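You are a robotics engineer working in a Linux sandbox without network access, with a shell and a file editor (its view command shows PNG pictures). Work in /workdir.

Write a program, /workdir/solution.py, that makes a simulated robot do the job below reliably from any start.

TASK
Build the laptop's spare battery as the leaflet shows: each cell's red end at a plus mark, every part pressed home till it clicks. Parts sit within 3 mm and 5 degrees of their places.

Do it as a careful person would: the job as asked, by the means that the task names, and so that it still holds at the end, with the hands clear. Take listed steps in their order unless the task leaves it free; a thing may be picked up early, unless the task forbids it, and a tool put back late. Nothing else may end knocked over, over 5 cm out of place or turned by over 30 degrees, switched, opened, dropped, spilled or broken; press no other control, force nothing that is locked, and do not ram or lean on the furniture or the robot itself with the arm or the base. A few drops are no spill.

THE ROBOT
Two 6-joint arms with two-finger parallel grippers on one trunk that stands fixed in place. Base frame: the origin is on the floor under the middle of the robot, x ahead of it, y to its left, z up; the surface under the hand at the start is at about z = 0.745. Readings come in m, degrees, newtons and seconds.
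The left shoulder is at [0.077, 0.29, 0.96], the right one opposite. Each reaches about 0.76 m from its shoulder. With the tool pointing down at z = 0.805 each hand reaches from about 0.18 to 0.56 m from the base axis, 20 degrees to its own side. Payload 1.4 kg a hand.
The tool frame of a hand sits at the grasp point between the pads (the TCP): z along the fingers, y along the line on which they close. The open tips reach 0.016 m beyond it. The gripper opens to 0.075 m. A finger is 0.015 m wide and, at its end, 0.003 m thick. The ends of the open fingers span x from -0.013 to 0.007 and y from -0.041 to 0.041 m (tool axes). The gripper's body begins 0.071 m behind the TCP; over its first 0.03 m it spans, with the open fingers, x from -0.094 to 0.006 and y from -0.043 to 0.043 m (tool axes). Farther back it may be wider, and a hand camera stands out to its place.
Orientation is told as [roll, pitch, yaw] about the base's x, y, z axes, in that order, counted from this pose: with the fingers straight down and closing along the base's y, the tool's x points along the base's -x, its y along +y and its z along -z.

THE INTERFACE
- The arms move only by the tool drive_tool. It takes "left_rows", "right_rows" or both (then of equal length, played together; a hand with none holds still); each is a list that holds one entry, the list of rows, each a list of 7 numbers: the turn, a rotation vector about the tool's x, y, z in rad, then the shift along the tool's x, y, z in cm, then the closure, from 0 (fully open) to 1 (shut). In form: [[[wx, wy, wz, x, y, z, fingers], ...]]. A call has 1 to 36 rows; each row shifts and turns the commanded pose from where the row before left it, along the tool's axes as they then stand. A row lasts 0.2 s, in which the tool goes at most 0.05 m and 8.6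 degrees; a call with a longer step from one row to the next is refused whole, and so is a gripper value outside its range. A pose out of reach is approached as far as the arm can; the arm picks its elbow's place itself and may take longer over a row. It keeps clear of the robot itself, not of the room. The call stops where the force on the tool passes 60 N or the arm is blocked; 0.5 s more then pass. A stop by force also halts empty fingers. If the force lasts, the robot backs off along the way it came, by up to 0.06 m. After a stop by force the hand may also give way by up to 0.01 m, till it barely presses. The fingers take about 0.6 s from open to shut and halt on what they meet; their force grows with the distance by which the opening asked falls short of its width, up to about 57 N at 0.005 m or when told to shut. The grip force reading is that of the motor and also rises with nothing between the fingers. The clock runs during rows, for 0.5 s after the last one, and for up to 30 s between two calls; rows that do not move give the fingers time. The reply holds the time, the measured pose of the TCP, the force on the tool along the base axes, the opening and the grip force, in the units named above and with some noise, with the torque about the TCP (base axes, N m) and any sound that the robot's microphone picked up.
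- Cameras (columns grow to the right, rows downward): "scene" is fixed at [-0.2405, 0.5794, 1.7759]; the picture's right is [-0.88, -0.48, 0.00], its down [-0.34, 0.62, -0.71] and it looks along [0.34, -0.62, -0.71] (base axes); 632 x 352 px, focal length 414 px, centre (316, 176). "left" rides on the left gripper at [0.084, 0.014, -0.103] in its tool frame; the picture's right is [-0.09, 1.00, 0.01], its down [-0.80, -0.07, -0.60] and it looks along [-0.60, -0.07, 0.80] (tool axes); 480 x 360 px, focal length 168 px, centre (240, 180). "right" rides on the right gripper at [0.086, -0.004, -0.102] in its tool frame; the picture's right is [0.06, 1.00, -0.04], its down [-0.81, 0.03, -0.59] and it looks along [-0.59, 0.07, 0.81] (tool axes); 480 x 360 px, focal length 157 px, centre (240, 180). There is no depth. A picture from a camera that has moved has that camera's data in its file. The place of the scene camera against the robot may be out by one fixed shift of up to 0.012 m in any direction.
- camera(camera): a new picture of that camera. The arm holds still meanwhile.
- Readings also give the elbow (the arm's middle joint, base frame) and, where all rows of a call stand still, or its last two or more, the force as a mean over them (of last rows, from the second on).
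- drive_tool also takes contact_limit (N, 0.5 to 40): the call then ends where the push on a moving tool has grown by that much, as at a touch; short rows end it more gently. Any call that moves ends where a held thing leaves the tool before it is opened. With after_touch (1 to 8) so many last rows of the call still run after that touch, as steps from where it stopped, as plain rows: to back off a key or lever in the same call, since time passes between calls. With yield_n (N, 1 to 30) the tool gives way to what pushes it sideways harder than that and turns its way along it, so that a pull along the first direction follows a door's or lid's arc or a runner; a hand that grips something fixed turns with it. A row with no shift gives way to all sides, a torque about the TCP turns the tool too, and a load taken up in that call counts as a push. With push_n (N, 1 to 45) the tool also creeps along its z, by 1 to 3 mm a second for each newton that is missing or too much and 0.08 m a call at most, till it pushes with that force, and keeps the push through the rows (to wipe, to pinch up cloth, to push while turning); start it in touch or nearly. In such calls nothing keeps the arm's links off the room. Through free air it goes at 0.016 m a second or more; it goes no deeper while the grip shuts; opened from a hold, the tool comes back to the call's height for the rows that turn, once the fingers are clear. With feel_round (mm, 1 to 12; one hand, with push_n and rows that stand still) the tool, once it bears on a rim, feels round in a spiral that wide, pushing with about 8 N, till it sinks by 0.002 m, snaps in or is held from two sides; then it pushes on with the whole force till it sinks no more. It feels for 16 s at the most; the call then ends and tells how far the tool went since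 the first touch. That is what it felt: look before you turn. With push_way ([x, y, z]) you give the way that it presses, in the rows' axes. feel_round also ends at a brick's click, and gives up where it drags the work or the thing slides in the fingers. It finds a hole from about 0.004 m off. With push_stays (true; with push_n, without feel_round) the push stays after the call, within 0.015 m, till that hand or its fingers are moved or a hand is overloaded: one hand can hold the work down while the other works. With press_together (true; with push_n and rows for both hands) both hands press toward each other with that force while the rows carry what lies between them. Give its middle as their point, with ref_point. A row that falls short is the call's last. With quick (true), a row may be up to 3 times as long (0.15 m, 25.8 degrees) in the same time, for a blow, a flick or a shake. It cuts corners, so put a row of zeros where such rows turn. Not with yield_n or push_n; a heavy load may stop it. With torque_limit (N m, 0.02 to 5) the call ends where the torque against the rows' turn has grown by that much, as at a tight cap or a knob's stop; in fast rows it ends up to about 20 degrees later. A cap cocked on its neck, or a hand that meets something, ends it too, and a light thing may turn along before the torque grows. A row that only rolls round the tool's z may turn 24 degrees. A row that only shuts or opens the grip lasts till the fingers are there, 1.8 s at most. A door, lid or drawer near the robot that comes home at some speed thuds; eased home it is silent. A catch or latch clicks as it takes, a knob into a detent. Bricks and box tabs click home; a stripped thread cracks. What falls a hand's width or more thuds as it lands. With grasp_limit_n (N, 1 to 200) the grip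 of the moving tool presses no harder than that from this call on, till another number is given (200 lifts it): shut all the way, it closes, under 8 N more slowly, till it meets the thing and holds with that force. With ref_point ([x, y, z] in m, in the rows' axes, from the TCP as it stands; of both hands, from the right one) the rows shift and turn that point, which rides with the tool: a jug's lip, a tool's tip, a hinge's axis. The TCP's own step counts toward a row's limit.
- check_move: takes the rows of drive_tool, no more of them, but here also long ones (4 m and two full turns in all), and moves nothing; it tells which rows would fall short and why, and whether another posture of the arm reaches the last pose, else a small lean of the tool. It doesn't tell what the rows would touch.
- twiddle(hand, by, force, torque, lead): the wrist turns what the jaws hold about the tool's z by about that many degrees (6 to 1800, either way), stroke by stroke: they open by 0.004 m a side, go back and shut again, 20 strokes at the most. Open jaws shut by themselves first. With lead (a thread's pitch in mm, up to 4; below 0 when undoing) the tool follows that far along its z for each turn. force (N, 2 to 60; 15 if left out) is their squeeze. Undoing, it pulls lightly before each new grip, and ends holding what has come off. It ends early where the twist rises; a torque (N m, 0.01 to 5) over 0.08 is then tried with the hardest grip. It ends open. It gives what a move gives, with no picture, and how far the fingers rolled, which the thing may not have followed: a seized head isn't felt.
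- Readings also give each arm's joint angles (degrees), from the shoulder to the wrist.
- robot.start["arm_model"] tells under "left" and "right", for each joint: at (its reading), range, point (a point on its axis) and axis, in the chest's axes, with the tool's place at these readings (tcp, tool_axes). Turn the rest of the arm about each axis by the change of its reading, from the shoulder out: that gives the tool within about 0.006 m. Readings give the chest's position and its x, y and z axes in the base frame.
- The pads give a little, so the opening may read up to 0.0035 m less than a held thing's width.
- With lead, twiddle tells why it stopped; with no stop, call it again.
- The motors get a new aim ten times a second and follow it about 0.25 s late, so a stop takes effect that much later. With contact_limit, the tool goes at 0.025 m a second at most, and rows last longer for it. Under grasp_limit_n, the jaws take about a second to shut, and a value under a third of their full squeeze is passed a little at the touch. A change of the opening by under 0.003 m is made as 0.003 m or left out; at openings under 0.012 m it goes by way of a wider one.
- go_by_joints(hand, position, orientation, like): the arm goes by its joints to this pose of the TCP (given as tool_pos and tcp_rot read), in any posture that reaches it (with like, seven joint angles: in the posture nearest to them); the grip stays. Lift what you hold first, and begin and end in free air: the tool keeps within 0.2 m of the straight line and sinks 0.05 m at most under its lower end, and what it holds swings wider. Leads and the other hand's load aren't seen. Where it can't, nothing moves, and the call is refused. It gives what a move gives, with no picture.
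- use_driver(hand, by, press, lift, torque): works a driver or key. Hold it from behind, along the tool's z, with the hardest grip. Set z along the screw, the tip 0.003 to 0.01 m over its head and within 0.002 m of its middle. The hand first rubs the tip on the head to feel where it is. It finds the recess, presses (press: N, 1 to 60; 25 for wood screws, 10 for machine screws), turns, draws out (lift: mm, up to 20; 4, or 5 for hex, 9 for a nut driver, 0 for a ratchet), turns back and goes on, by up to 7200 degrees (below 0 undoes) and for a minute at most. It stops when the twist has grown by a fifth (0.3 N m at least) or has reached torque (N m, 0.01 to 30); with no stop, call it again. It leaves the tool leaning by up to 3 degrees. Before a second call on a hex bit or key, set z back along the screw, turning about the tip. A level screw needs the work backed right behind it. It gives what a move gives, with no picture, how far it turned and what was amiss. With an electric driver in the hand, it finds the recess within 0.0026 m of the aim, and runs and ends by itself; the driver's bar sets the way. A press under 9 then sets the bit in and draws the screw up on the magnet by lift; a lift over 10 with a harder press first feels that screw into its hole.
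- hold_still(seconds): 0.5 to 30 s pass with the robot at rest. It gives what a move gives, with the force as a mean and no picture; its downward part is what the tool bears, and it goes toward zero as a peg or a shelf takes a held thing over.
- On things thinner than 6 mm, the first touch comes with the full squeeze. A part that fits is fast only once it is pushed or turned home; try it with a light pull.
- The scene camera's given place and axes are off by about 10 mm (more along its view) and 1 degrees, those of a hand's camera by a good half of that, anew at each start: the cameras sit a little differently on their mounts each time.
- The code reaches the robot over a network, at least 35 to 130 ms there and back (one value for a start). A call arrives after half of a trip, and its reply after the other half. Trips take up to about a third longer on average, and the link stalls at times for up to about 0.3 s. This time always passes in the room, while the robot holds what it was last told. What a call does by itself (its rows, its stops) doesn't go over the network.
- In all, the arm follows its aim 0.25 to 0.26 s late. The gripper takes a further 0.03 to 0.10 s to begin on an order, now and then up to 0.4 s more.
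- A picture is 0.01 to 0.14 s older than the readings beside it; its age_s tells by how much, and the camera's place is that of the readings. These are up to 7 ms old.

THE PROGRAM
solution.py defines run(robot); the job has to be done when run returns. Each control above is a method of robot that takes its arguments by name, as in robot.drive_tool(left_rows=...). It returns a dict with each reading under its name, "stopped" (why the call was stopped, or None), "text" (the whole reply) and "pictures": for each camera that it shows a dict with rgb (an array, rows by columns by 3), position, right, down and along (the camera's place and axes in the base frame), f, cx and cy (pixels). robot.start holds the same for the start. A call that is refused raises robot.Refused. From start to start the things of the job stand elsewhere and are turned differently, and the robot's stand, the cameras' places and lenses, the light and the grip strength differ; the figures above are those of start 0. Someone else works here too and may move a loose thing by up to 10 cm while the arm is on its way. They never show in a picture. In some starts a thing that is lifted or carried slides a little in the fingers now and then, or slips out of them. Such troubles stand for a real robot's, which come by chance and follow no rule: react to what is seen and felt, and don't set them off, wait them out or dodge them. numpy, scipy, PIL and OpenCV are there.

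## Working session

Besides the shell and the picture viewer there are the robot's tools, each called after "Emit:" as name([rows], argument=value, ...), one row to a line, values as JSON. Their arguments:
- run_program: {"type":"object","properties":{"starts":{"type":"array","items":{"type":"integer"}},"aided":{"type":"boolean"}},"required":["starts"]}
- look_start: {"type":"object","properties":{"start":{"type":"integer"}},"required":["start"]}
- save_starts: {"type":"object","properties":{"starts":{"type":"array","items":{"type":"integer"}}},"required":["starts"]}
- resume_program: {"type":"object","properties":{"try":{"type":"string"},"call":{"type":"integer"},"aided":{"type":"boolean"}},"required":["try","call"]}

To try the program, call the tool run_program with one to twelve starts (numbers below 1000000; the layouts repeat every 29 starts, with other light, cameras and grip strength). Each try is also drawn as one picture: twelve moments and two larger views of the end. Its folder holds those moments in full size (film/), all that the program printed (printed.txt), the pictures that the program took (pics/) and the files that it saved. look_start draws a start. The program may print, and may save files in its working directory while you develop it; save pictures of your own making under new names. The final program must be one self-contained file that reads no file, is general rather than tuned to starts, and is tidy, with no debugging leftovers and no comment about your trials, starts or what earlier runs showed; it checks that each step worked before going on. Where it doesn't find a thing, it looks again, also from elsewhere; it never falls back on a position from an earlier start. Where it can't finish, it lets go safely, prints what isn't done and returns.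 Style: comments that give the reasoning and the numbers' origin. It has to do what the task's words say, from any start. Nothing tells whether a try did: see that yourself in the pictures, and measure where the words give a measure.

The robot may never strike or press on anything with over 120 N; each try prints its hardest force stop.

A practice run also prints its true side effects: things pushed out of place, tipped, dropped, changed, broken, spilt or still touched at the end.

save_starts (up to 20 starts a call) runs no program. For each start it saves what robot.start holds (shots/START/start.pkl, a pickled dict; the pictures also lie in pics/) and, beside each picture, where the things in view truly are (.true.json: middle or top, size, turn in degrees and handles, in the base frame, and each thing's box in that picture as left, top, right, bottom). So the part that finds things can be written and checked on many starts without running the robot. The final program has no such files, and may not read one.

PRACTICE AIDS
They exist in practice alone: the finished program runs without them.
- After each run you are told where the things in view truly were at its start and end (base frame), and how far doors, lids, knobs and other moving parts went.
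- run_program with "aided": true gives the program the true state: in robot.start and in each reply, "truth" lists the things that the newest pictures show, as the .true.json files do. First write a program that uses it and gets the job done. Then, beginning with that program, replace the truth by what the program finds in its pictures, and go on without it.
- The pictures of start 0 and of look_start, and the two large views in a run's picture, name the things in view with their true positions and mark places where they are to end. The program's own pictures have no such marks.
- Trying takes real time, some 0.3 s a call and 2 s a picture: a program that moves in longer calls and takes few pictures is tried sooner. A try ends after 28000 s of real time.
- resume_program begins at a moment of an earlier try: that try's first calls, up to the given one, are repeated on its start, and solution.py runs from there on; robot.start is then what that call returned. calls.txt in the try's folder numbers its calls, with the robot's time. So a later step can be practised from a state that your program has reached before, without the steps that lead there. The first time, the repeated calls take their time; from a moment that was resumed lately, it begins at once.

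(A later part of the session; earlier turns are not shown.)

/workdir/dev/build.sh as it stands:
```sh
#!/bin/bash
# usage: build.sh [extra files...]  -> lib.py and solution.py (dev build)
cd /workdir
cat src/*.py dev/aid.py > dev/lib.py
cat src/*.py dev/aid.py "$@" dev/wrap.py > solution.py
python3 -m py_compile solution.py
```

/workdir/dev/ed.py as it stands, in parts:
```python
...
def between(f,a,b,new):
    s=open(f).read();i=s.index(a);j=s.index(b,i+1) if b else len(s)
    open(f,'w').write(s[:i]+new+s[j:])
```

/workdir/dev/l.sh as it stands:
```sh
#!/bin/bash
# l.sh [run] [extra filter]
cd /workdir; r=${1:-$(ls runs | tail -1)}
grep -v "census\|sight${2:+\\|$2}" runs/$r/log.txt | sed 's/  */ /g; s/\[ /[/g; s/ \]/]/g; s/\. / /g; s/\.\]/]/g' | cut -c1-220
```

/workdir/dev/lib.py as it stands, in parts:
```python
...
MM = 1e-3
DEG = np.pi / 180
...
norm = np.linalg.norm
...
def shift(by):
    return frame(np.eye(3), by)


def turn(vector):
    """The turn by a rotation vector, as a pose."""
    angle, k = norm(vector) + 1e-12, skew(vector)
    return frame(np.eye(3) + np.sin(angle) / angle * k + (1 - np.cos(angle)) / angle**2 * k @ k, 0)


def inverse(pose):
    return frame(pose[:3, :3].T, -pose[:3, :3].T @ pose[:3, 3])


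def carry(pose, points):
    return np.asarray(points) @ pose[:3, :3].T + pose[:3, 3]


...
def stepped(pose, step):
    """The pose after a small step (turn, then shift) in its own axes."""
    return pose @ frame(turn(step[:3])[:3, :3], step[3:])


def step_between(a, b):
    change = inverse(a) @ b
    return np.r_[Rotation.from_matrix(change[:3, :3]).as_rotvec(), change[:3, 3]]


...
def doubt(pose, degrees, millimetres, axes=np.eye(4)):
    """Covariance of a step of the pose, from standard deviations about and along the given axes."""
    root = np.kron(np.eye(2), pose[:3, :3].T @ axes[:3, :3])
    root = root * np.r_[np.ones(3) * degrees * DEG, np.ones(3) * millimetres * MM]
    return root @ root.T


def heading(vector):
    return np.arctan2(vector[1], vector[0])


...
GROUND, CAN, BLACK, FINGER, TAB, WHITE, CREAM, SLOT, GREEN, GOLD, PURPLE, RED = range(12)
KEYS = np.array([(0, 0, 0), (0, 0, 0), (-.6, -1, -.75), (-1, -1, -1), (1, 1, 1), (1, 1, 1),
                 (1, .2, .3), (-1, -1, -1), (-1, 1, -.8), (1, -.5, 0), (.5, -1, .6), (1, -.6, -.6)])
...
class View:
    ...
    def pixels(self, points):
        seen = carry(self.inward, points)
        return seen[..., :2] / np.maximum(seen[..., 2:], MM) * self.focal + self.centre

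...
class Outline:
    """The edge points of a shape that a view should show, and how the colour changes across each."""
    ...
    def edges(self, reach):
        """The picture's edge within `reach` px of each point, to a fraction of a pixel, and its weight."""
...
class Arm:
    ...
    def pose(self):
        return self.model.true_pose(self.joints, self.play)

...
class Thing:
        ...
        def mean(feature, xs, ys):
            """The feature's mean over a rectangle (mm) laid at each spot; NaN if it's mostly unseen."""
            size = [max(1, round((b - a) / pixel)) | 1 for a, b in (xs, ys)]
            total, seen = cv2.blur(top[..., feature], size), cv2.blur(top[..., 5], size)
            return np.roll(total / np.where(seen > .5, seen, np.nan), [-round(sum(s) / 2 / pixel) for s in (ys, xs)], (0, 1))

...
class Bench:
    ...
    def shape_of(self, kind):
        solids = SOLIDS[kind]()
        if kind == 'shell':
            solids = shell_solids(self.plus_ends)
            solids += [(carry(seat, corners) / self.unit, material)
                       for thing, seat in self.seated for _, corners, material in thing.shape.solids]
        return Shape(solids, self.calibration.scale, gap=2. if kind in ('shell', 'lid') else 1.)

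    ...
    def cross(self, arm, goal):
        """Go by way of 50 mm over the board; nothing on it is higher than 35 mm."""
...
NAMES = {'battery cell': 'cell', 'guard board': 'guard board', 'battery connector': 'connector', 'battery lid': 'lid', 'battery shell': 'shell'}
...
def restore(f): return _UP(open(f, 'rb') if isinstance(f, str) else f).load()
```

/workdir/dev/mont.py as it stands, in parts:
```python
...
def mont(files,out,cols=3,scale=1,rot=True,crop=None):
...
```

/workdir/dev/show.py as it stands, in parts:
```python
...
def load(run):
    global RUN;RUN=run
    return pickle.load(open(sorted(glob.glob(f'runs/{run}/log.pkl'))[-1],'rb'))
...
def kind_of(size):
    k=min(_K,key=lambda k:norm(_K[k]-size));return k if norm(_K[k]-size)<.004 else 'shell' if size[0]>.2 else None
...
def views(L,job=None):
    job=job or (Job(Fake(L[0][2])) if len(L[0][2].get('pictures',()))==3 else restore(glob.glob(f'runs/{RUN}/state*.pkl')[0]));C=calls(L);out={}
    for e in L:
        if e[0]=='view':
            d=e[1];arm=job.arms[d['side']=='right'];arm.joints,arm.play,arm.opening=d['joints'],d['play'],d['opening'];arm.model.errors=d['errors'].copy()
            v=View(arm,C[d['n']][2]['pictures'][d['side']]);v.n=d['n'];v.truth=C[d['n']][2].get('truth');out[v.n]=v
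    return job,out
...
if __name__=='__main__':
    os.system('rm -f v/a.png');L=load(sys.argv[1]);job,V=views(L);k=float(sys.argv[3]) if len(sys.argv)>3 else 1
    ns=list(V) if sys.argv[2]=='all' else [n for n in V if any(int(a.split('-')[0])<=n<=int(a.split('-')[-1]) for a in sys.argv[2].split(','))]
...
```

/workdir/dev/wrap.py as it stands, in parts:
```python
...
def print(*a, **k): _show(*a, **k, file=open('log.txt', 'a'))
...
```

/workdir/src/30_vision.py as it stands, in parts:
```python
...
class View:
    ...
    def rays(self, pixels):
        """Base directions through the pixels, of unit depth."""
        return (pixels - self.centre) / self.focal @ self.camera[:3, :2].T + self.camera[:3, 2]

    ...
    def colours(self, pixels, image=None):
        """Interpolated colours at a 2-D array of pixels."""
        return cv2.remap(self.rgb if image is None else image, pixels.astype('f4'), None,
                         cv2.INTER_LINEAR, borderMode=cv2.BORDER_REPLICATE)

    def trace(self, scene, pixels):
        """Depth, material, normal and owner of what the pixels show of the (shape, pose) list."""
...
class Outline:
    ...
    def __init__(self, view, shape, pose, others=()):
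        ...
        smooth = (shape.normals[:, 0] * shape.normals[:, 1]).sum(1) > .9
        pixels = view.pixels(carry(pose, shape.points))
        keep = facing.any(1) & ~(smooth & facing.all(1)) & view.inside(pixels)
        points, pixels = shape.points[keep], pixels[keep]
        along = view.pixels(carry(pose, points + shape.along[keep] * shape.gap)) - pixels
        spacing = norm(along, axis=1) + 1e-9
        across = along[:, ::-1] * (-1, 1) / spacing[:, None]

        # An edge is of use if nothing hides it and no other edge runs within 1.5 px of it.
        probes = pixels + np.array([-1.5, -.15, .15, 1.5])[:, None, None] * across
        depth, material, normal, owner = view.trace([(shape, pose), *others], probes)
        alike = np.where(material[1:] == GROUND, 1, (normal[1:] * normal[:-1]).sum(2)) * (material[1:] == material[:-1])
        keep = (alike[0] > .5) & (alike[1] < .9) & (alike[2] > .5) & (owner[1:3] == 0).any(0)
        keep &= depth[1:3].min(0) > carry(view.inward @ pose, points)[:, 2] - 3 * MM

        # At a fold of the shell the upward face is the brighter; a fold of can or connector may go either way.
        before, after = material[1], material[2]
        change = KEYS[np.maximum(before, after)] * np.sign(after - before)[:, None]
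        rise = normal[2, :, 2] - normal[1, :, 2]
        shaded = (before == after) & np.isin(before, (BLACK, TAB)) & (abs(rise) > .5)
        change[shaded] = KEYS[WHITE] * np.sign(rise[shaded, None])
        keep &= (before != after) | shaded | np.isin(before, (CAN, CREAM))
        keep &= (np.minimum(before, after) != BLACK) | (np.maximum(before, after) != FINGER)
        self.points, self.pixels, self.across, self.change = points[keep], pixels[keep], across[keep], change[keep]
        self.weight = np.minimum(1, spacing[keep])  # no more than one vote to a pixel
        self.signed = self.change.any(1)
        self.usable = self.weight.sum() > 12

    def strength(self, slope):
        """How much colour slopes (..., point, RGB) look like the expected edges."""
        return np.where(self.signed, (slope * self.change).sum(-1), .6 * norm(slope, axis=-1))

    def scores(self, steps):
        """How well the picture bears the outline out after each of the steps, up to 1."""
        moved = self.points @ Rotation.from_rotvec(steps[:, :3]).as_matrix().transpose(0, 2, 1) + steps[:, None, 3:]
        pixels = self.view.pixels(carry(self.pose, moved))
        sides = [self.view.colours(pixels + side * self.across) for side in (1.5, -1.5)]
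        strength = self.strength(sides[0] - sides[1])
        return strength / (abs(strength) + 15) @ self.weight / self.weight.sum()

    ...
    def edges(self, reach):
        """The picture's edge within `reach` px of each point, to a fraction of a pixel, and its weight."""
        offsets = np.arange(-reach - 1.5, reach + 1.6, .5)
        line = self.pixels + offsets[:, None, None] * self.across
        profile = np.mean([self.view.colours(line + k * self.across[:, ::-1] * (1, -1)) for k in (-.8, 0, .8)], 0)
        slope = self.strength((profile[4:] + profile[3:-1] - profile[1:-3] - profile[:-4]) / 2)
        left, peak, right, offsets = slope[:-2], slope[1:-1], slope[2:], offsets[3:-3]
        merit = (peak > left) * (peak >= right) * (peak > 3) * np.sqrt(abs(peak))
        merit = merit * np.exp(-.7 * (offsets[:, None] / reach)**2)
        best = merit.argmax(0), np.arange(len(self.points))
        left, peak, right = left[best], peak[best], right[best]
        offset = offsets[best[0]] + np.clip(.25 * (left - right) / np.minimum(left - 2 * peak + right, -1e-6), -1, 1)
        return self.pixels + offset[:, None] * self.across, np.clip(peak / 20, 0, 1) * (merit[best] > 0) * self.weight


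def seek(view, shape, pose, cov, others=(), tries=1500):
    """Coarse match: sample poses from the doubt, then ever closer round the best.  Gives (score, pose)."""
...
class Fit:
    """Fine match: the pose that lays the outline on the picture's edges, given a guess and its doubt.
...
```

```bash
cd /workdir && cat > dev/ev.py <<'P'
"""end-to-end error of held part vs shell, from perturbed shell priors"""
from dev.show import *
import dev.show as S
def cases(run):
    L=load(run);job,V=views(L);F={};cache={}
    st=sorted(int(f.split('state')[1][:-4]) for f in glob.glob(f'runs/{run}/state*.pkl'))
    for e in L:
        if e[0]=='fit' and kind_of(e[1]['size']): F.setdefault(e[1]['n'],{}).setdefault(kind_of(e[1]['size']),[]).append(e[1])
    for n,f in F.items():
        k=[k for k in f if k!='shell']
        if 'shell' not in f or len(k)!=1 or n<st[0]: continue
        k=k[0];v=V[n];d=f[k][0]
        if norm((inverse(v.tool)@d['guess'])[:3,3])>.025: continue
        s0=max(s for s in st if s<=n)
        if s0 not in cache: j=restore(f'runs/{run}/state{s0}.pkl');cache[s0]=j,j.shape_of('shell'),j.shape_of(k)
        j,sh,ps=cache[s0];ds=f['shell'][0]
        held=min((p for s,p in ds['others']),key=lambda p:norm((p-d['pose'])[:3,3]))
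        T=[t for t in v.truth if NAMES.get(t['name'])==k];ts=[t for t in v.truth if t['name']=='battery shell']
        if not T or not ts or ts[0]['tilt']>0: continue
        t=min(T,key=lambda t:norm(t['centre']-held[:3,3]));ts=ts[0]
        rel=carry(inverse(shift(np.array(ts['centre'])-Z*8.4*j.unit)@turn(ts['yaw']*DEG*Z)),t['centre'])
        P=ds['pose'].copy();P[:3,:3]=turn(heading(P[:3,0])*Z)[:3,:3];P[:3,3]=held[:3,3]-P[:3,:3]@rel
        yield n,k,v,j,sh,ps,held,P,rel
if __name__=='__main__':
  for run in sys.argv[1:]:
    R={};rg=np.random.default_rng(0)
    for n,k,v,j,sh,ps,held,P,rel in cases(run):
        hf=Fit(v,ps,held,doubt(held,(.5,2,.5),(1,.5,1),v.tool),[(sh,P)])
        for i in range(3):
            cov=doubt(P,.5,2);g=stepped(P,np.linalg.cholesky(cov)@rg.normal(size=6));o=[(ps,hf.pose)]
            f=Fit(v,sh,g,cov,o,seek(v,sh,g,cov,o)[1]);e=(carry(inverse(f.pose),hf.pose[:3,3])-rel)/MM
            e=turn(-heading(P[:3,:3].T@np.cross(v.tool[:3,1],-Z))*Z)[:3,:3]@e
            R.setdefault((k,v.arm.side),[]).append([*e,f.share*10,hf.share*10])
    for k,r in R.items():
        r=np.array(r);print(run,k,len(r),'median',np.median(r,0).round(1),'sd',r.std(0)[:3].round(1),'out',(norm(r[:,:2],axis=1)>2.5).sum())
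P
dev/build.sh; python3 -m dev.ev 022_start1 023_start1 024_start1
cp src/30_vision.py /tmp/30_old.py
python3 - <<'P'
from dev.ed import *
between('src/30_vision.py',"        # An edge is of use","        self.points, self.pixels, self.across, self.change =",'''        # An edge is of use if nothing hides it and no edge as strong runs within 1.5 px of it.
        probes = pixels + np.array([-1.5, -.15, .15, 1.5])[:, None, None] * across
        depth, material, normal, owner = view.trace([(shape, pose), *others], probes)
        before, after = material[1], material[2]
        step = (np.diff(view.rays(probes) * depth[..., None], axis=0) * normal[1:]).sum(2)
        folded = (normal[1:] * normal[:-1]).sum(2) < .7
        rank = np.where(material[1:] != material[:-1], 1 + (np.maximum(material[1:], material[:-1]) >= GREEN),
                        (folded | (abs(step) > MM)) & np.isin(material[1:], (BLACK, CAN, CREAM)))
        keep = (rank[1] > np.maximum(rank[0], rank[2])) & (owner[1:3] == 0).any(0)
        keep &= depth[1:3].min(0) > carry(view.inward @ pose, points)[:, 2] - 3 * MM
        keep &= (np.minimum(before, after) != BLACK) | (np.maximum(before, after) != FINGER)

        # A pocket's floor is darker than its rim; a fold may go either way, as the light falls.
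        change = KEYS[np.maximum(before, after)] * np.sign(after - before)[:, None]
        rim = (before == after) & ~folded[1]
        change[rim] = KEYS[WHITE] * np.sign(step[1, rim, None])
''')
between('src/30_vision.py',"    def strength(","    def scores",'''    def strength(self, before, after):
        """How much pairs of colours (..., point, RGB) look like the expected edges, for their brightness."""
        slope = (after - before) * 160 / ((after + before).mean(-1, keepdims=True) + 30)
        return np.where(self.signed, (slope * self.change).sum(-1), .6 * norm(slope, axis=-1))

''')
sub('src/30_vision.py',"""        sides = [self.view.colours(pixels + side * self.across) for side in (1.5, -1.5)]
        strength = self.strength(sides[0] - sides[1])
""","""        strength = self.strength(*[self.view.colours(pixels + side * self.across) for side in (-1.5, 1.5)])
""","self.strength((profile[4:] + profile[3:-1] - profile[1:-3] - profile[:-4]) / 2)","self.strength((profile[1:-3] + profile[:-4]) / 2, (profile[4:] + profile[3:-1]) / 2)")
P
dev/build.sh; python3 -m dev.ev 022_start1 023_start1 024_start1
```

```text
022_start1 ('cell', 'left') 36 median [1.3 0.2 0.3 8.3 8.8] sd [0.8 0.7 0.7] out 5
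022_start1 ('cell', 'right') 6 median [-0.9 -0.1 -0.2  6.4  9. ] sd [0.6 0.4 0.7] out 0
023_start1 ('cell', 'left') 6 median [-0.5 -0.2 -0.6  7.8  7.7] sd [0.5 0.5 0.3] out 0
023_start1 ('guard board', 'right') 12 median [-3.2  0.1  0.3  6.8  9.1] sd [1.4 0.6 0.8] out 7
024_start1 ('guard board', 'right') 42 median [-3.3 -0.1  0.1  6.9  8.6] sd [4.6 1.1 1.5] out 35
022_start1 ('cell', 'left') 36 median [1.6 0.1 0.7 8.1 8.7] sd [1.2 0.7 0.8] out 10
022_start1 ('cell', 'right') 6 median [2.6 0.3 1.9 7.7 8.6] sd [1.6 0.5 0.5] out 4
023_start1 ('cell', 'left') 6 median [-0.5 -0.  -0.7  8.1  6.9] sd [0.4 0.4 0.2] out 0
023_start1 ('guard board', 'right') 12 median [-0.3  0.2  0.4  7.9  6.3] sd [0.9 0.7 0.7] out 0
024_start1 ('guard board', 'right') 42 median [-0.2 -0.   0.3  7.8  6.1] sd [2.6 1.1 1.1] out 10
```

```bash
cd /workdir && cat > dev/ev2.py <<'P'
from dev.ev import *
def draw(v,items,k,box):
    x0,y0,x1,y1=box
    im=cv2.resize((np.clip(v.rgb/255,0,1)**.7*255).astype('u1')[y0:y1,x0:x1],None,fx=k,fy=k,interpolation=cv2.INTER_CUBIC)
    for j,(sh,pose) in enumerate(items):
        o=Outline(v,sh,pose,items[:j]+items[j+1:]);e,w=o.edges(1.5);ok=(w>0)&(norm(e-o.pixels,axis=1)<.8)
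        for (x,y),g in zip((o.pixels-(x0,y0)+.5)*k-.5,ok): cv2.circle(im,(int(round(x)),int(round(y))),1,[(0,255,255),(255,255,0)][j%2] if g else (255,0,0),-1)
    cv2.putText(im,str(v.n),(3,16),0,.6,(255,255,255),2);return im
if __name__=='__main__':
    os.system('rm -f v/a.png');ims=[]
    for a in sys.argv[1:]:
        run,ns=a.split(':')
        for n,k,v,j,sh,ps,held,P,rel in cases(run):
            if str(n) not in ns.split(','): continue
            hf=Fit(v,ps,held,doubt(held,(.5,2,.5),(1,.5,1),v.tool),[(sh,P)]);o=[(ps,hf.pose)];cov=doubt(P,.5,2)
            f=Fit(v,sh,P,cov,o,seek(v,sh,P,cov,o)[1]);print(n,(carry(inverse(f.pose),hf.pose[:3,3])-rel)/MM,step_between(P,f.pose)/U,step_between(held,hf.pose)/U)
            c=int(v.pixels(v.tool[:3,3])[0]);ims.append(draw(v,[(sh,f.pose),*o],5,(c-45,105,c+45,235)))
    mont(ims,'v/a.png',4,1,rot=False)
P
dev/l.sh 022_start1 | grep "held\|PLAN" | cut -c1-28 | tr '\n' ' '
```

```text
PLAN cell 3.0 3.0 left [0 1   held 15 0.87 0.89 False [0   held 19 0.81 0.87 False [0   held 22 0.83 0.88 False [0  PLAN cell 4.49 4.29 left [0   held 77 0.87 0.92 False [0   held 81 0.48 0.94 True [0 0  held 84 0.99 0.97 False [0   held 94 0.79 0.85 False [0  PLAN cell 7.5 7.02 left [0 -  held 116 0.88 0.81 False [0  held 119 0.89 0.98 True [0   held 122 0.97 0.97 False [0 PLAN cell 7.63 3.56 right [0  held 186 0.77 0.86 True [0   held 190 0.83 0.9 False [0   held 193 0.89 0.96 True [0  PLAN cell 2.98 2.98 left [0   held 270 0.86 0.82 False [0  held 273 0.82 0.86 False [0  held 276 0.82 0.83 False [0  held 289 0.87 0.93 False [0 PLAN cell 4.17 3.84 left [0   held 322 0.89 0.89 False [0  held 326 0.75 0.75 False [0  held 329 0.77 0.82 False [0 PLAN cell 6.86 3.41 left [0   held 373 0.76 0.79 False [0  held 377 0.66 0.75 True [0   held 380 0.79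 0.78 False [0  held 393 0.87 0.87 False [0 PLAN cell 7.79 7.79 right [0  held 416 0.77 0.88 True [0   held 419 0.93 0.9 False [-0  held 422 0.98 0.96 False [0 
```

```bash
cd /workdir && ls src dev && wc -l src/*.py && cat src/10_geometry.py src/20_shapes.py
```

```text
dev:
aid.py
b.py
base.py
build.sh
c.py
cal.pkl
cu.py
cu2.py
e1.py
e2.py
e3.py
e4.py
e5.py
e6.py
ed.py
esf.py
ev.py
ev2.py
fing.pkl
fitm.py
fr.py
fr2.py
kin.py
kk.py
ks.py
ks2.py
ks3.py
l.sh
lib.py
mont.py
resume.sh
sh.pkl
show.py
t1.py
t10.py
t2.py
t3.py
t4.py
t5.py
t6.py
t7.py
t8.py
t9.py
tr.py
trk.py
wrap.py
x1.py
x2.py
x3.py
x4.py
x5.py
x6.py

src:
10_geometry.py
20_shapes.py
30_vision.py
40_model.py
50_arm.py
60_find.py
70_bench.py
80_job.py
  106 src/10_geometry.py
  115 src/20_shapes.py
  194 src/30_vision.py
  150 src/40_model.py
  198 src/50_arm.py
  111 src/60_find.py
  232 src/70_bench.py
  372 src/80_job.py
 1478 total
"""Builds the six-cell laptop battery: two rows of cells, guard board, connector, lid.

The pockets leave about 0.5 mm of play, while the hands lie millimetres and degrees from where
they are read.  So the program first calibrates both arms against what the hand cameras see, then
places every part by fitting its outline and the shell's in one picture, and leaves the last
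fraction of a millimetre to touch.  A part counts as done when it has clicked and is seen seated.

Poses are 4 x 4 matrices in the base frame, in metres and radians; shapes are given in mm.
"""
import copy
import functools
import itertools

import cv2
import numpy as np
from scipy.spatial import ConvexHull
from scipy.spatial.transform import Rotation

MM = 1e-3
DEG = np.pi / 180
X, Y, Z = np.eye(3)
norm = np.linalg.norm


class Trouble(Exception):
    """A step did not work out."""


# ---------------------------------------------------------------- geometry

def skew(v):
    return np.array([[0, -v[2], v[1]], [v[2], 0, -v[0]], [-v[1], v[0], 0]])


def frame(axes, origin):
    pose = np.eye(4)
    pose[:3, :3], pose[:3, 3] = axes, origin
    return pose


def shift(by):
    return frame(np.eye(3), by)


def turn(vector):
    """The turn by a rotation vector, as a pose."""
    angle, k = norm(vector) + 1e-12, skew(vector)
    return frame(np.eye(3) + np.sin(angle) / angle * k + (1 - np.cos(angle)) / angle**2 * k @ k, 0)


def inverse(pose):
    return frame(pose[:3, :3].T, -pose[:3, :3].T @ pose[:3, 3])


def carry(pose, points):
    return np.asarray(points) @ pose[:3, :3].T + pose[:3, 3]


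def turned(pose, vector):
    """The pose turned about its own origin by a rotation vector in base axes."""
    return frame(turn(vector)[:3, :3] @ pose[:3, :3], pose[:3, 3])


def stepped(pose, step):
    """The pose after a small step (turn, then shift) in its own axes."""
    return pose @ frame(turn(step[:3])[:3, :3], step[3:])


def step_between(a, b):
    change = inverse(a) @ b
    return np.r_[Rotation.from_matrix(change[:3, :3]).as_rotvec(), change[:3, 3]]


def adjoint(pose):
    """Takes a small step in the pose's axes to the same motion in its parent's."""
    axes = pose[:3, :3]
    return np.block([[axes, np.zeros((3, 3))], [skew(pose[:3, 3]) @ axes, axes]])


def doubt(pose, degrees, millimetres, axes=np.eye(4)):
    """Covariance of a step of the pose, from standard deviations about and along the given axes."""
    root = np.kron(np.eye(2), pose[:3, :3].T @ axes[:3, :3])
    root = root * np.r_[np.ones(3) * degrees * DEG, np.ones(3) * millimetres * MM]
    return root @ root.T


def heading(vector):
    return np.arctan2(vector[1], vector[0])


def wrapped(angle):
    return (angle + np.pi) % (2 * np.pi) - np.pi


def apart(a, b):
    """Level distance between two poses."""
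    return norm(a[:2, 3] - b[:2, 3])


def raised(pose, millimetres):
    return shift(Z * millimetres * MM) @ pose


FINGERS_DOWN = frame(np.diag([-1, 1, -1]), 0)  # the tool at roll = pitch = yaw = 0


# ---------------------------------------------------------------- shapes
# All sizes were measured in close-up pictures and hold for a shell 248 mm long.  The whole kit
# is larger or smaller by one common factor, which the calibration finds.

# Each material has a key: the direction in RGB along which it stands out from those listed
# before it.  Keys of coloured materials nearly sum to zero, so shadows hardly affect them.  The
# can mirrors the room and may have any colour.
GROUND, CAN, BLACK, FINGER, TAB, WHITE, CREAM, SLOT, GREEN, GOLD, PURPLE, RED = range(12)
KEYS = np.array([(0, 0, 0), (0, 0, 0), (-.6, -1, -.75), (-1, -1, -1), (1, 1, 1), (1, 1, 1),
                 (1, .2, .3), (-1, -1, -1), (-1, 1, -.8), (1, -.5, 0), (.5, -1, .6), (1, -.6, -.6)])
KEYS /= norm(KEYS, axis=1, keepdims=True) + 1e-12

TAB_X = -122.6 + 69.2 * np.arange(4)  # the contact tabs; a cell lies between two of them
ROW_Y = 12.57


def block(xs, ys, zs, material):
    return np.array(list(itertools.product(xs, ys, zs)), float), material


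def about(middle, half):
    return middle - half, middle + half


def rod(sections, material):
    angles = np.arange(24) * 15 * DEG
    return np.array([(x, radius * np.cos(a), radius * np.sin(a)) for x, radius in sections for a in angles]), material


def cell_bays():
    """Middles of the cells' bays in the shell, in the leaflet's order: the far row comes first."""
    return [((a + b) / 2, y) for y in (ROW_Y, -ROW_Y) for a, b in zip(TAB_X, TAB_X[1:])]


def shell_solids(plus_ends=(1,) * 6):
    """Origin under its middle, x toward the connector.  plus_ends: where each bay's plus mark is."""
    wall, across, end = (0, 11), (-24, 24), TAB_X[3]
    black = [((-124, 124), (-24.9, 24.9), (0, 2.4)), ((-124, end), (-3.15, 3.15), wall),
             ((105.2, 107.7), across, wall), ((86.4, 105.2), (-20.4, 20.4), (0, 5.5)),
             ((122.6, 124), (-11.4, 11.4), (0, 4.7))]
    black += [(about(x, 1.5), across, wall) for x in TAB_X]
    for xs, inner in (((-124, end), 22), ((end, 107.7), 20.4), ((107.7, 124), 11.4)):
        black += [(xs, (side * inner, side * 24.9), wall) for side in (1, -1)]
    solids = [block(*sizes, BLACK) for sizes in black]
    solids += [block(about(x, 1.6), about(y, 5.9), (11, 16.2), TAB) for x in TAB_X for y in (ROW_Y, -ROW_Y)]
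    for (x, y), way in zip(cell_bays(), plus_ends):
        solids += [block(about(x + 24 * way, 6.2), about(y, 1.5), (2, 2.45), RED),
                   block(about(x + 24 * way, 1.5), about(y, 6.2), (2, 2.45), RED),
                   block(about(x - 25 * way, 5.2), about(y, 1.5), (2, 2.45), WHITE)]
    return solids


def cell_solids():
    """The parts have their origins in their middles, and the shell's axes once they are seated."""
    return [rod([(-32.1, 8.1), (-32, 8.1)], GROUND),  # the bare minus end mirrors the board
            rod([(-32, 8.1), (-31.3, 9.1), (22.3, 9.1)], PURPLE), rod([(22.3, 9.1), (31.8, 9.1)], RED)]


def guard_solids():
    pads = [block(about(x, 1.3), about(y, 1.3), (-6, -5.6), GOLD) for x, y in ((-2, 14.6), (1.7, 15.8), (3, 10.8))]
    return [block((-8.95, 8.95), (-20, 20), (-7.3, -5.65), GREEN), block((-6, 6), (-9.8, 9.8), (-5.65, 7.1), CAN), *pads]


def connector_solids():
    slots = [block((1, 7.2), about(y, .5), (-3, 8.9), SLOT) for y in 3 * np.arange(-2.5, 3)]
    return [block((-7.15, 7.15), (-11, 11), (-8.85, 8.85), CREAM), *slots]


def lid_solids():
    arrow = [(x, y, z) for x, y in ((99.3, 9.4), (99.3, -9.4), (118.4, 0)) for z in (8, 8.8)]
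    return [block((-126.75, 126.75), (-27.65, 27.65), (-8.7, 8.7), BLACK),
            block((-86, 25.8), (-18.5, 18.5), (8, 8.8), WHITE), (np.array(arrow), WHITE)]


# Sections of a finger in tool axes: z, x of the edge toward the camera, thickness, x of the other edge.
FINGER_SECTIONS = [(16, 4.1, 1.8, -4.1), (12.6, 8.1, 2, -7.5), (3.6, 6.8, 4.6, -15.7), (-8.4, 6.2, 6.9, -23.4),
                   (-22.4, 7.8, 10.8, -32.3), (-36.4, 7.1, 17.5, -41.2), (-50.4, 7.4, 23, -49.6)]


def finger_solids(opening):
    solids = []
    for side in (1, -1):
        rings = [[(near + 1, 0, z), (near, thick, z), (far + 1, 1.5, z), (far, 0, z)]
                 for z, near, thick, far in FINGER_SECTIONS]
        rings = (np.array(rings) + Y * opening / MM / 2) * (1, side, 1)
        solids += [(np.vstack(pair), FINGER) for pair in zip(rings, rings[1:])]
    return solids


class Shape:
    """A union of convex solids, with sample points every `gap` mm along their edges."""

    def __init__(self, solids, scale=1., gap=1.):
        self.solids, points, along, normals = [], [], [], []
        for corners, material in solids:
            hull = ConvexHull(corners)
            planes = hull.equations.round(5) + 0.
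            self.solids.append((np.unique(planes, axis=0) * (1, 1, 1, scale * MM), corners * scale * MM, material))
            for (i, k), j in np.ndenumerate(hull.neighbors):
                a, b = corners[np.delete(hull.simplices[i], k)]
                if j > i and planes[i, :3] @ planes[j, :3] < .9999 and norm(b - a) > 1.5:
                    count = max(1, int(norm(b - a) / gap))
                    points += [a + (b - a) * (n + .5) / count for n in range(count)]
                    along += [(b - a) / norm(b - a)] * count
                    normals += [planes[[i, j], :3]] * count
        self.points, self.along, self.normals = np.array(points) * scale * MM, np.array(along), np.array(normals)
        self.low, self.high = self.points.min(0), self.points.max(0)
        self.corners = np.array(list(itertools.product(*zip(self.low, self.high))))
        self.scale, self.gap = scale, gap * MM

    def distance(self, points):
        """About how far the nearest of the points (in the shape's frame) lies outside."""
        return min((points @ planes[:, :3].T + planes[:, 3]).max(1).min() for planes, _, _ in self.solids)
```

```bash
cd /workdir && cat src/30_vision.py src/40_model.py
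```

```text
# ---------------------------------------------------------------- fitting shapes to pictures

class View:
    """One picture of a hand camera, with the arm's state when it was taken."""

    def __init__(self, arm, picture):
        self.arm, self.joints, self.play = arm, arm.joints, arm.play
        self.rgb, self.focal = picture['rgb'].astype('f4'), picture['f']
        self.centre = np.array([picture['cx'], picture['cy']]) - .5
        self.fingers = Shape(finger_solids(arm.opening))
        self.place()

    def place(self):
        """Take the poses of tool and camera from the arm's present calibration."""
        self.tool = self.arm.model.true_pose(self.joints, self.play)
        self.camera = self.tool @ self.arm.model.mount
        self.inward = inverse(self.camera)

    def pixels(self, points):
        seen = carry(self.inward, points)
        return seen[..., :2] / np.maximum(seen[..., 2:], MM) * self.focal + self.centre

    def rays(self, pixels):
        """Base directions through the pixels, of unit depth."""
        return (pixels - self.centre) / self.focal @ self.camera[:3, :2].T + self.camera[:3, 2]

    def inside(self, pixels):
        return (abs(pixels - self.centre) < self.centre - 4).all(-1)

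    def colours(self, pixels, image=None):
        """Interpolated colours at a 2-D array of pixels."""
        return cv2.remap(self.rgb if image is None else image, pixels.astype('f4'), None,
                         cv2.INTER_LINEAR, borderMode=cv2.BORDER_REPLICATE)

    def trace(self, scene, pixels):
        """Depth, material, normal and owner of what the pixels show of the (shape, pose) list."""
        flat = pixels.reshape(-1, 2)
        rays, (columns, rows) = self.rays(flat), flat.T.copy()
        depth, normal = np.full(len(flat), 9.), np.zeros((len(flat), 3))
        material, owner = np.full(len(flat), GROUND), np.full(len(flat), -1)
        for number, (shape, pose) in enumerate([*scene, (self.fingers, self.tool)]):
            eye = carry(inverse(pose), self.camera[:3, 3])
            for planes, corners, stuff in shape.solids:
                box = self.pixels(carry(pose, corners))
                low, high = box.min(0), box.max(0)
                i = np.flatnonzero((columns > low[0]) & (columns < high[0]) & (rows > low[1]) & (rows < high[1]))
                if len(i):
                    normals = planes[:, :3] @ pose[:3, :3].T
                    slope = rays[i] @ normals.T + 1e-12
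                    meets = -(planes[:, :3] @ eye + planes[:, 3]) / slope
                    entries = np.where(slope < 0, meets, 0)
                    entry = entries.max(1)
                    hit = (entry > 0) & (entry < np.minimum(np.where(slope > 0, meets, 9).min(1), depth[i]))
                    i = i[hit]
                    depth[i], material[i], owner[i] = entry[hit], stuff, number
                    normal[i] = normals[entries[hit].argmax(1)]
        return [a.reshape(pixels.shape[:-1] + a.shape[1:]) for a in (depth, material, normal, owner)]


class Outline:
    """The edge points of a shape that a view should show, and how the colour changes across each."""

    def __init__(self, view, shape, pose, others=()):
        self.view, self.pose = view, pose
        eye = carry(inverse(pose), view.camera[:3, 3])
        facing = np.einsum('nkj,nj->nk', shape.normals, eye - shape.points) > 0
        smooth = (shape.normals[:, 0] * shape.normals[:, 1]).sum(1) > .9
        pixels = view.pixels(carry(pose, shape.points))
        keep = facing.any(1) & ~(smooth & facing.all(1)) & view.inside(pixels)
        points, pixels = shape.points[keep], pixels[keep]
        along = view.pixels(carry(pose, points + shape.along[keep] * shape.gap)) - pixels
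        spacing = norm(along, axis=1) + 1e-9
        across = along[:, ::-1] * (-1, 1) / spacing[:, None]

        # An edge is of use if nothing hides it and no edge as strong runs within 1.5 px of it.
        probes = pixels + np.array([-1.5, -.15, .15, 1.5])[:, None, None] * across
        depth, material, normal, owner = view.trace([(shape, pose), *others], probes)
        before, after = material[1], material[2]
        step = (np.diff(view.rays(probes) * depth[..., None], axis=0) * normal[1:]).sum(2)
        folded = (normal[1:] * normal[:-1]).sum(2) < .7
        rank = np.where(material[1:] != material[:-1], 1 + (np.maximum(material[1:], material[:-1]) >= GREEN),
                        (folded | (abs(step) > MM)) & np.isin(material[1:], (BLACK, CAN, CREAM)))
        keep = (rank[1] > np.maximum(rank[0], rank[2])) & (owner[1:3] == 0).any(0)
        keep &= depth[1:3].min(0) > carry(view.inward @ pose, points)[:, 2] - 3 * MM
        keep &= (np.minimum(before, after) != BLACK) | (np.maximum(before, after) != FINGER)

        # A pocket's floor is darker than its rim; a fold may go either way, as the light falls.
        change = KEYS[np.maximum(before, after)] * np.sign(after - before)[:, None]
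        rim = (before == after) & ~folded[1]
        change[rim] = KEYS[WHITE] * np.sign(step[1, rim, None])
        self.points, self.pixels, self.across, self.change = points[keep], pixels[keep], across[keep], change[keep]
        self.weight = np.minimum(1, spacing[keep])  # no more than one vote to a pixel
        self.signed = self.change.any(1)
        self.usable = self.weight.sum() > 12

    def strength(self, before, after):
        """How much pairs of colours (..., point, RGB) look like the expected edges, for their brightness."""
        slope = (after - before) * 160 / ((after + before).mean(-1, keepdims=True) + 30)
        return np.where(self.signed, (slope * self.change).sum(-1), .6 * norm(slope, axis=-1))

    def scores(self, steps):
        """How well the picture bears the outline out after each of the steps, up to 1."""
        moved = self.points @ Rotation.from_rotvec(steps[:, :3]).as_matrix().transpose(0, 2, 1) + steps[:, None, 3:]
        pixels = self.view.pixels(carry(self.pose, moved))
        strength = self.strength(*[self.view.colours(pixels + side * self.across) for side in (-1.5, 1.5)])
        return strength / (abs(strength) + 15) @ self.weight / self.weight.sum()

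    def thin_out(self, count):
        keep = np.random.default_rng(0).permutation(len(self.points))[:count]
        for name in ('points', 'pixels', 'across', 'change', 'weight', 'signed'):
            setattr(self, name, getattr(self, name)[keep])

    def edges(self, reach):
        """The picture's edge within `reach` px of each point, to a fraction of a pixel, and its weight."""
        offsets = np.arange(-reach - 1.5, reach + 1.6, .5)
        line = self.pixels + offsets[:, None, None] * self.across
        profile = np.mean([self.view.colours(line + k * self.across[:, ::-1] * (1, -1)) for k in (-.8, 0, .8)], 0)
        slope = self.strength((profile[1:-3] + profile[:-4]) / 2, (profile[4:] + profile[3:-1]) / 2)
        left, peak, right, offsets = slope[:-2], slope[1:-1], slope[2:], offsets[3:-3]
        merit = (peak > left) * (peak >= right) * (peak > 3) * np.sqrt(abs(peak))
        merit = merit * np.exp(-.7 * (offsets[:, None] / reach)**2)
        best = merit.argmax(0), np.arange(len(self.points))
        left, peak, right = left[best], peak[best], right[best]
        offset = offsets[best[0]] + np.clip(.25 * (left - right) / np.minimum(left - 2 * peak + right, -1e-6), -1, 1)
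        return self.pixels + offset[:, None] * self.across, np.clip(peak / 20, 0, 1) * (merit[best] > 0) * self.weight


def seek(view, shape, pose, cov, others=(), tries=1500):
    """Coarse match: sample poses from the doubt, then ever closer round the best.  Gives (score, pose)."""
    outline = Outline(view, shape, pose, others)
    if not outline.usable:
        return 0, pose
    outline.thin_out(160)
    random, root, best = np.random.default_rng(0), np.linalg.cholesky(cov), np.zeros((1, 6))
    for width, count in ((1, tries), (.35, tries // 3), (.15, tries // 4), (.06, tries // 6)):
        draws = np.vstack([best, best[np.arange(count) % len(best)] + width * random.normal(size=(count, 6))])
        scores = outline.scores(draws @ root.T) - .002 * (draws**2).sum(1)
        best = draws[np.argsort(-scores)[:6]]
    return scores.max(), stepped(pose, root @ best[0])


class Fit:
    """Fine match: the pose that lays the outline on the picture's edges, given a guess and its doubt.

    `share` is the part of the outline that was found, `information` what the picture alone tells.
    """

    EDGE_ERROR = 1.2  # px; edges are found to 0.3 px, but some 15 neighbours share each error

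    def __init__(self, view, shape, guess, cov, others=(), first=None, reaches=(4, 3, 2, 1.5)):
        self.pose = guess if first is None else first
        self.share, self.cov, self.information = 0, cov, np.zeros((6, 6))
        trust = np.linalg.inv(cov)
        for reach in reaches:
            outline = Outline(view, shape, self.pose, others)
            if not outline.usable:
                return
            edges, weight = outline.edges(reach)
            for _ in range(4):
                local = view.inward @ self.pose
                seen = carry(local, outline.points)
                miss = ((edges - view.pixels(carry(self.pose, outline.points))) * outline.across).sum(1)
                pull = np.c_[outline.across, -(outline.across * seen[:, :2]).sum(1) / seen[:, 2]]
                pull = pull * view.focal / seen[:, 2:] @ local[:3, :3]
                slope = np.c_[np.cross(outline.points, pull), pull]
                weighted = slope.T * weight / (1 + (miss / (.3 * reach))**2) / self.EDGE_ERROR**2
                self.information = weighted @ slope
                self.cov = np.linalg.inv(self.information + trust)
                self.pose = stepped(self.pose, self.cov @ (weighted @ miss + trust @ step_between(self.pose, guess)))
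        self.share = outline.weight[(weight > 0) & (abs(miss) < .8)].sum() / outline.weight.sum()


def marks_match(view, shape, pose, mark, base, others=()):
    """Correlation of the picture with the marks (slots, pads, label) that the pose puts on the base material."""
    box = view.pixels(carry(pose, shape.corners))
    low, high = np.clip([box.min(0), box.max(0) + 1], 0, 2 * view.centre).astype(int)
    if (high - low).min() < 4:
        return 0
    step = max(.5, norm(high - low) / 200)
    fine = np.dstack(np.meshgrid(*[np.arange(a, b, step) for a, b in zip(low, high)]))
    _, material, normal, owner = view.trace([(shape, pose), *others], fine)
    expected = cv2.GaussianBlur(((material == mark) & (owner == 0)).astype('f4'), (0, 0), 1.5)
    both = np.dstack([expected, np.log(view.colours(fine) + 15) @ KEYS[mark]])
    pairs = [np.zeros((1, 2))]
    for axis in range(3):  # each face has its own brightness, and shadows: take out the local mean
        face = (abs(normal @ pose[:3, :3]).argmax(2) == axis) & np.isin(material, (mark, base)) & (owner == 0)
        face = cv2.morphologyEx(face.astype('f4'), cv2.MORPH_CLOSE, np.ones((3, 3)))
        face = cv2.erode(face, np.ones((5, 5)), borderValue=0) > 0
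        total = cv2.GaussianBlur(np.dstack([both, face]) * face[..., None], (0, 0), norm(face.shape) / 10)[face]
        pairs.append(both[face] - total[:, :2] / total[:, 2:])
    expected, seen = np.vstack(pairs).T
    return expected @ seen / (norm(expected) + .5) / (norm(seen) + 1e-6)


# ---------------------------------------------------------------- arm model and calibration

class ArmModel:
    """Kinematics of one arm (lengths and ranges from its arm_model), with the errors of its readings."""

    LIMITS = np.array([(-148, 173), (-88, 118), (35, 175), (-88, 88), (2, 178), (-118, 118)]) * DEG
    UPPER_ARM, FOREARM, ELBOW_KINK = .264, np.hypot(.06, .245), np.arctan2(.06, .245)
    STIFFNESS = np.array([80, 80, 80, 10, 10, 10])  # N m per radian, from forces read against deflections
    # The unknown errors: the camera's mount (turn, shift), the joints' zeros, the sag of joints 2
    # to 6 per metre of the hand's overhang, and the play in joint 1.  Their usual values and spreads:
    USUAL = np.r_[np.zeros(12), 1.3, 0, 7, 9, 4, -.1] * DEG
    SPREAD = np.r_[[.4 * DEG] * 3, 3 * MM, 3 * MM, 6 * MM,
                   np.array([1, .5, .5, 2.5, 2.5, 2.5, .8, .7, 2.5, 2.5, 3, .07]) * DEG]

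    def __init__(self, sign, told_mount):
        self.sign, self.told_mount, self.errors = sign, told_mount, self.USUAL.copy()
        self.base = np.array([.06, .3 * sign, .96])
        self.pivots = self.base + [(0, 0, 0), (.02, 0, 0), (.02, 0, .264), (-.04, 0, .509), (-.04, 0, .583), (-.04, 0, .583)]
        self.axes = np.array([-sign * Z, Y, Y, Y, -sign * X, Y])
        self.tool = frame(np.c_[X, sign * Z, -sign * Y], self.base + (.004, -.1664 * sign, .583))

    @property
    def mount(self):
        return stepped(self.told_mount, self.errors[:6])

    def forward(self, joints):
        """The tool's pose, and each joint's screw axis in the base frame."""
        pose, screws = np.eye(4), []
        for pivot, axis, angle in zip(self.pivots, self.axes, joints):
            way = pose[:3, :3] @ axis
            screws.append([*way, *skew(carry(pose, pivot)) @ way])
            link = turn(axis * angle)
            link[:3, 3] = pivot - link[:3, :3] @ pivot
            pose = pose @ link
        return pose @ self.tool, np.array(screws).T

    def backward(self, pose):
        """The joint angles for a tool pose, elbow up; out of reach they lie beyond the limits."""
        wrist = carry(pose, (-.044, 0, -.1664)) - self.base
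        swing = heading(wrist)
        x, y, z = (turn(-swing * Z) @ pose)[:3, :3].T
        pitch = np.arctan2(z[0], z[2]) % (2 * np.pi)
        fifth = np.array([np.cos(pitch), 0, -np.sin(pitch)])  # the axis of joint 5
        out, up = norm(wrist[:2]) - .02 - .074 * np.sin(pitch), wrist[2] - .074 * np.cos(pitch)
        a, b = self.UPPER_ARM, self.FOREARM
        bend = np.arccos(np.clip((out**2 + up**2 - a**2 - b**2) / (2 * a * b), -1, 1))
        shoulder = np.arctan2(out, up) - np.arctan2(b * np.sin(bend), a + b * np.cos(bend))
        elbow = bend + self.ELBOW_KINK
        return np.array([-self.sign * swing, shoulder, elbow, pitch - shoulder - elbow,
                         np.arccos(np.clip(-self.sign * z[1], -1, 1)), np.arctan2(self.sign * y @ fifth, x @ fifth)])

    def levers(self, joints, point):
        """The lever that a downward force at a point of the tool has on each joint."""
        pose, screws = self.forward(joints)
        return -(np.cross(screws[:3].T, carry(pose, point))[:, 2] + screws[5])

    def error_terms(self, joints, play):
        """How each joint's true angle depends on the errors other than the mount's."""
        overhang = self.levers(joints, (-.034, 0, -.123))  # about the middle of the hand's mass
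        return np.c_[np.eye(6), np.diag(overhang)[:, 1:], np.eye(6)[0] * play]

    def true_pose(self, joints, play):
        return self.forward(joints + self.error_terms(joints, play) @ self.errors[6:])[0]

    def reading_for(self, pose):
        """Where the tool has to be read to be truly at the pose."""
        joints = self.backward(pose)
        return self.forward(joints - self.error_terms(joints - self.errors[6:12], 0) @ self.errors[6:])[0]

    def margin(self, pose):
        """Degrees left to the nearest joint limit."""
        joints = self.backward(pose) - self.errors[6:12]
        return np.minimum(joints - self.LIMITS[:, 0], self.LIMITS[:, 1] - joints).min() / DEG

    def camera_slopes(self, view):
        """The motion of the view's camera, in the base frame, for a unit of each error."""
        terms = self.error_terms(view.joints, view.play)
        return np.c_[adjoint(view.camera), self.forward(view.joints + terms @ self.errors[6:])[1] @ terms]


class Calibration:
    """Least squares over both arms' errors, the kit's scale, the board's height and the things seen.

    A thing at rest has to come out at the same place from whichever side and posture it is seen.
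    """

    def __init__(self, models):
        self.models, self.scale, self.board = models, 1., .757  # the board is 12 mm thick, the table at 0.745
        self.sightings, self.finger_fits = [], {}

    def add(self, view, thing, fit):
        local = view.inward @ fit.pose
        local[:3, 3] /= thing.shape.scale
        self.sightings.append((view, thing, local, fit.information))

    def add_fingers(self, view, fit):
        self.finger_fits[view.arm.model] = view.inward @ fit.pose, fit.information

    def equations(self):
        """Yields (miss, its weight, its slopes by unknown, whether it may be plain wrong)."""
        yield np.array([self.scale - 1]), np.eye(1) / .05**2, {'scale': np.eye(1)}, False
        yield np.array([self.board - .757]), np.eye(1) / .01**2, {'board': np.eye(1)}, False
        for model in self.models:
            yield model.errors - model.USUAL, np.diag(model.SPREAD**-2), {model: np.eye(18)}, False
        for model, (local, information) in self.finger_fits.items():
            slopes = {model: np.c_[adjoint(model.mount), np.zeros((6, 12))]}
            loose = np.linalg.inv(information + np.eye(6)) + doubt(np.eye(4), .3, .1)
            yield step_between(np.eye(4), model.mount @ local), np.linalg.inv(loose), slopes, False
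        for view, thing, local, information in self.sightings:
            seen = view.camera @ frame(local[:3, :3], local[:3, 3] * self.scale)
            by_arm = adjoint(inverse(thing.pose)) @ view.arm.model.camera_slopes(view)
            slopes = {view.arm.model: by_arm, thing: -np.eye(6),
                      'scale': np.r_[0, 0, 0, local[:3, :3].T @ local[:3, 3]][:, None]}
            jitter = by_arm[:, 6:12] * .06 * DEG  # what the model leaves unexplained in each joint
            loose = np.linalg.inv(information + np.eye(6)) + jitter @ jitter.T
            yield step_between(thing.pose, seen), np.linalg.inv(loose), slopes, True
        for thing in self.things():  # most things lie level on the board, a few on its rails
            up, foot = thing.pose[2, :3], thing.shape.low[2] / thing.shape.scale
            yield up[:2], np.eye(2) / (.3 * DEG)**2, {thing: np.c_[skew(up)[:2], np.zeros((2, 3))]}, True
            slopes = {thing: np.r_[0, 0, 0, up][None], 'board': -np.eye(1), 'scale': np.eye(1) * foot}
            spread = (4 if thing.kind == 'shell' else .4) * MM
            yield np.array([thing.pose[2, 3] + foot * self.scale - self.board]), np.eye(1) / spread**2, slopes, True

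    def things(self):
        return list(dict.fromkeys(thing for _, thing, _, _ in self.sightings))

    def solve(self, rounds=3):
        sizes = {'scale': 1, 'board': 1, **{model: 18 for model in self.models}, **{t: 6 for t in self.things()}}
        ends = np.cumsum(list(sizes.values()))
        where = {key: slice(end - size, end) for (key, size), end in zip(sizes.items(), ends)}
        for _ in range(rounds):
            normal, pull = np.zeros((ends[-1], ends[-1])), np.zeros(ends[-1])
            for miss, weight, slopes, fallible in self.equations():
                slope = np.zeros((len(miss), ends[-1]))
                for key, part in slopes.items():
                    slope[:, where[key]] = part
                weight = weight / (1 + fallible * (miss @ weight @ miss) / (3 * len(miss)))
                normal += slope.T @ weight @ slope
                pull -= slope.T @ weight @ miss
            step = np.linalg.solve(normal, pull)
            self.scale += step[0]
            self.board += step[1]
            for model in self.models:
                model.errors += step[where[model]]
            for thing in self.things():
                thing.pose = stepped(thing.pose, step[where[thing]])
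            for view in {view for view, _, _, _ in self.sightings}:
                view.place()
```

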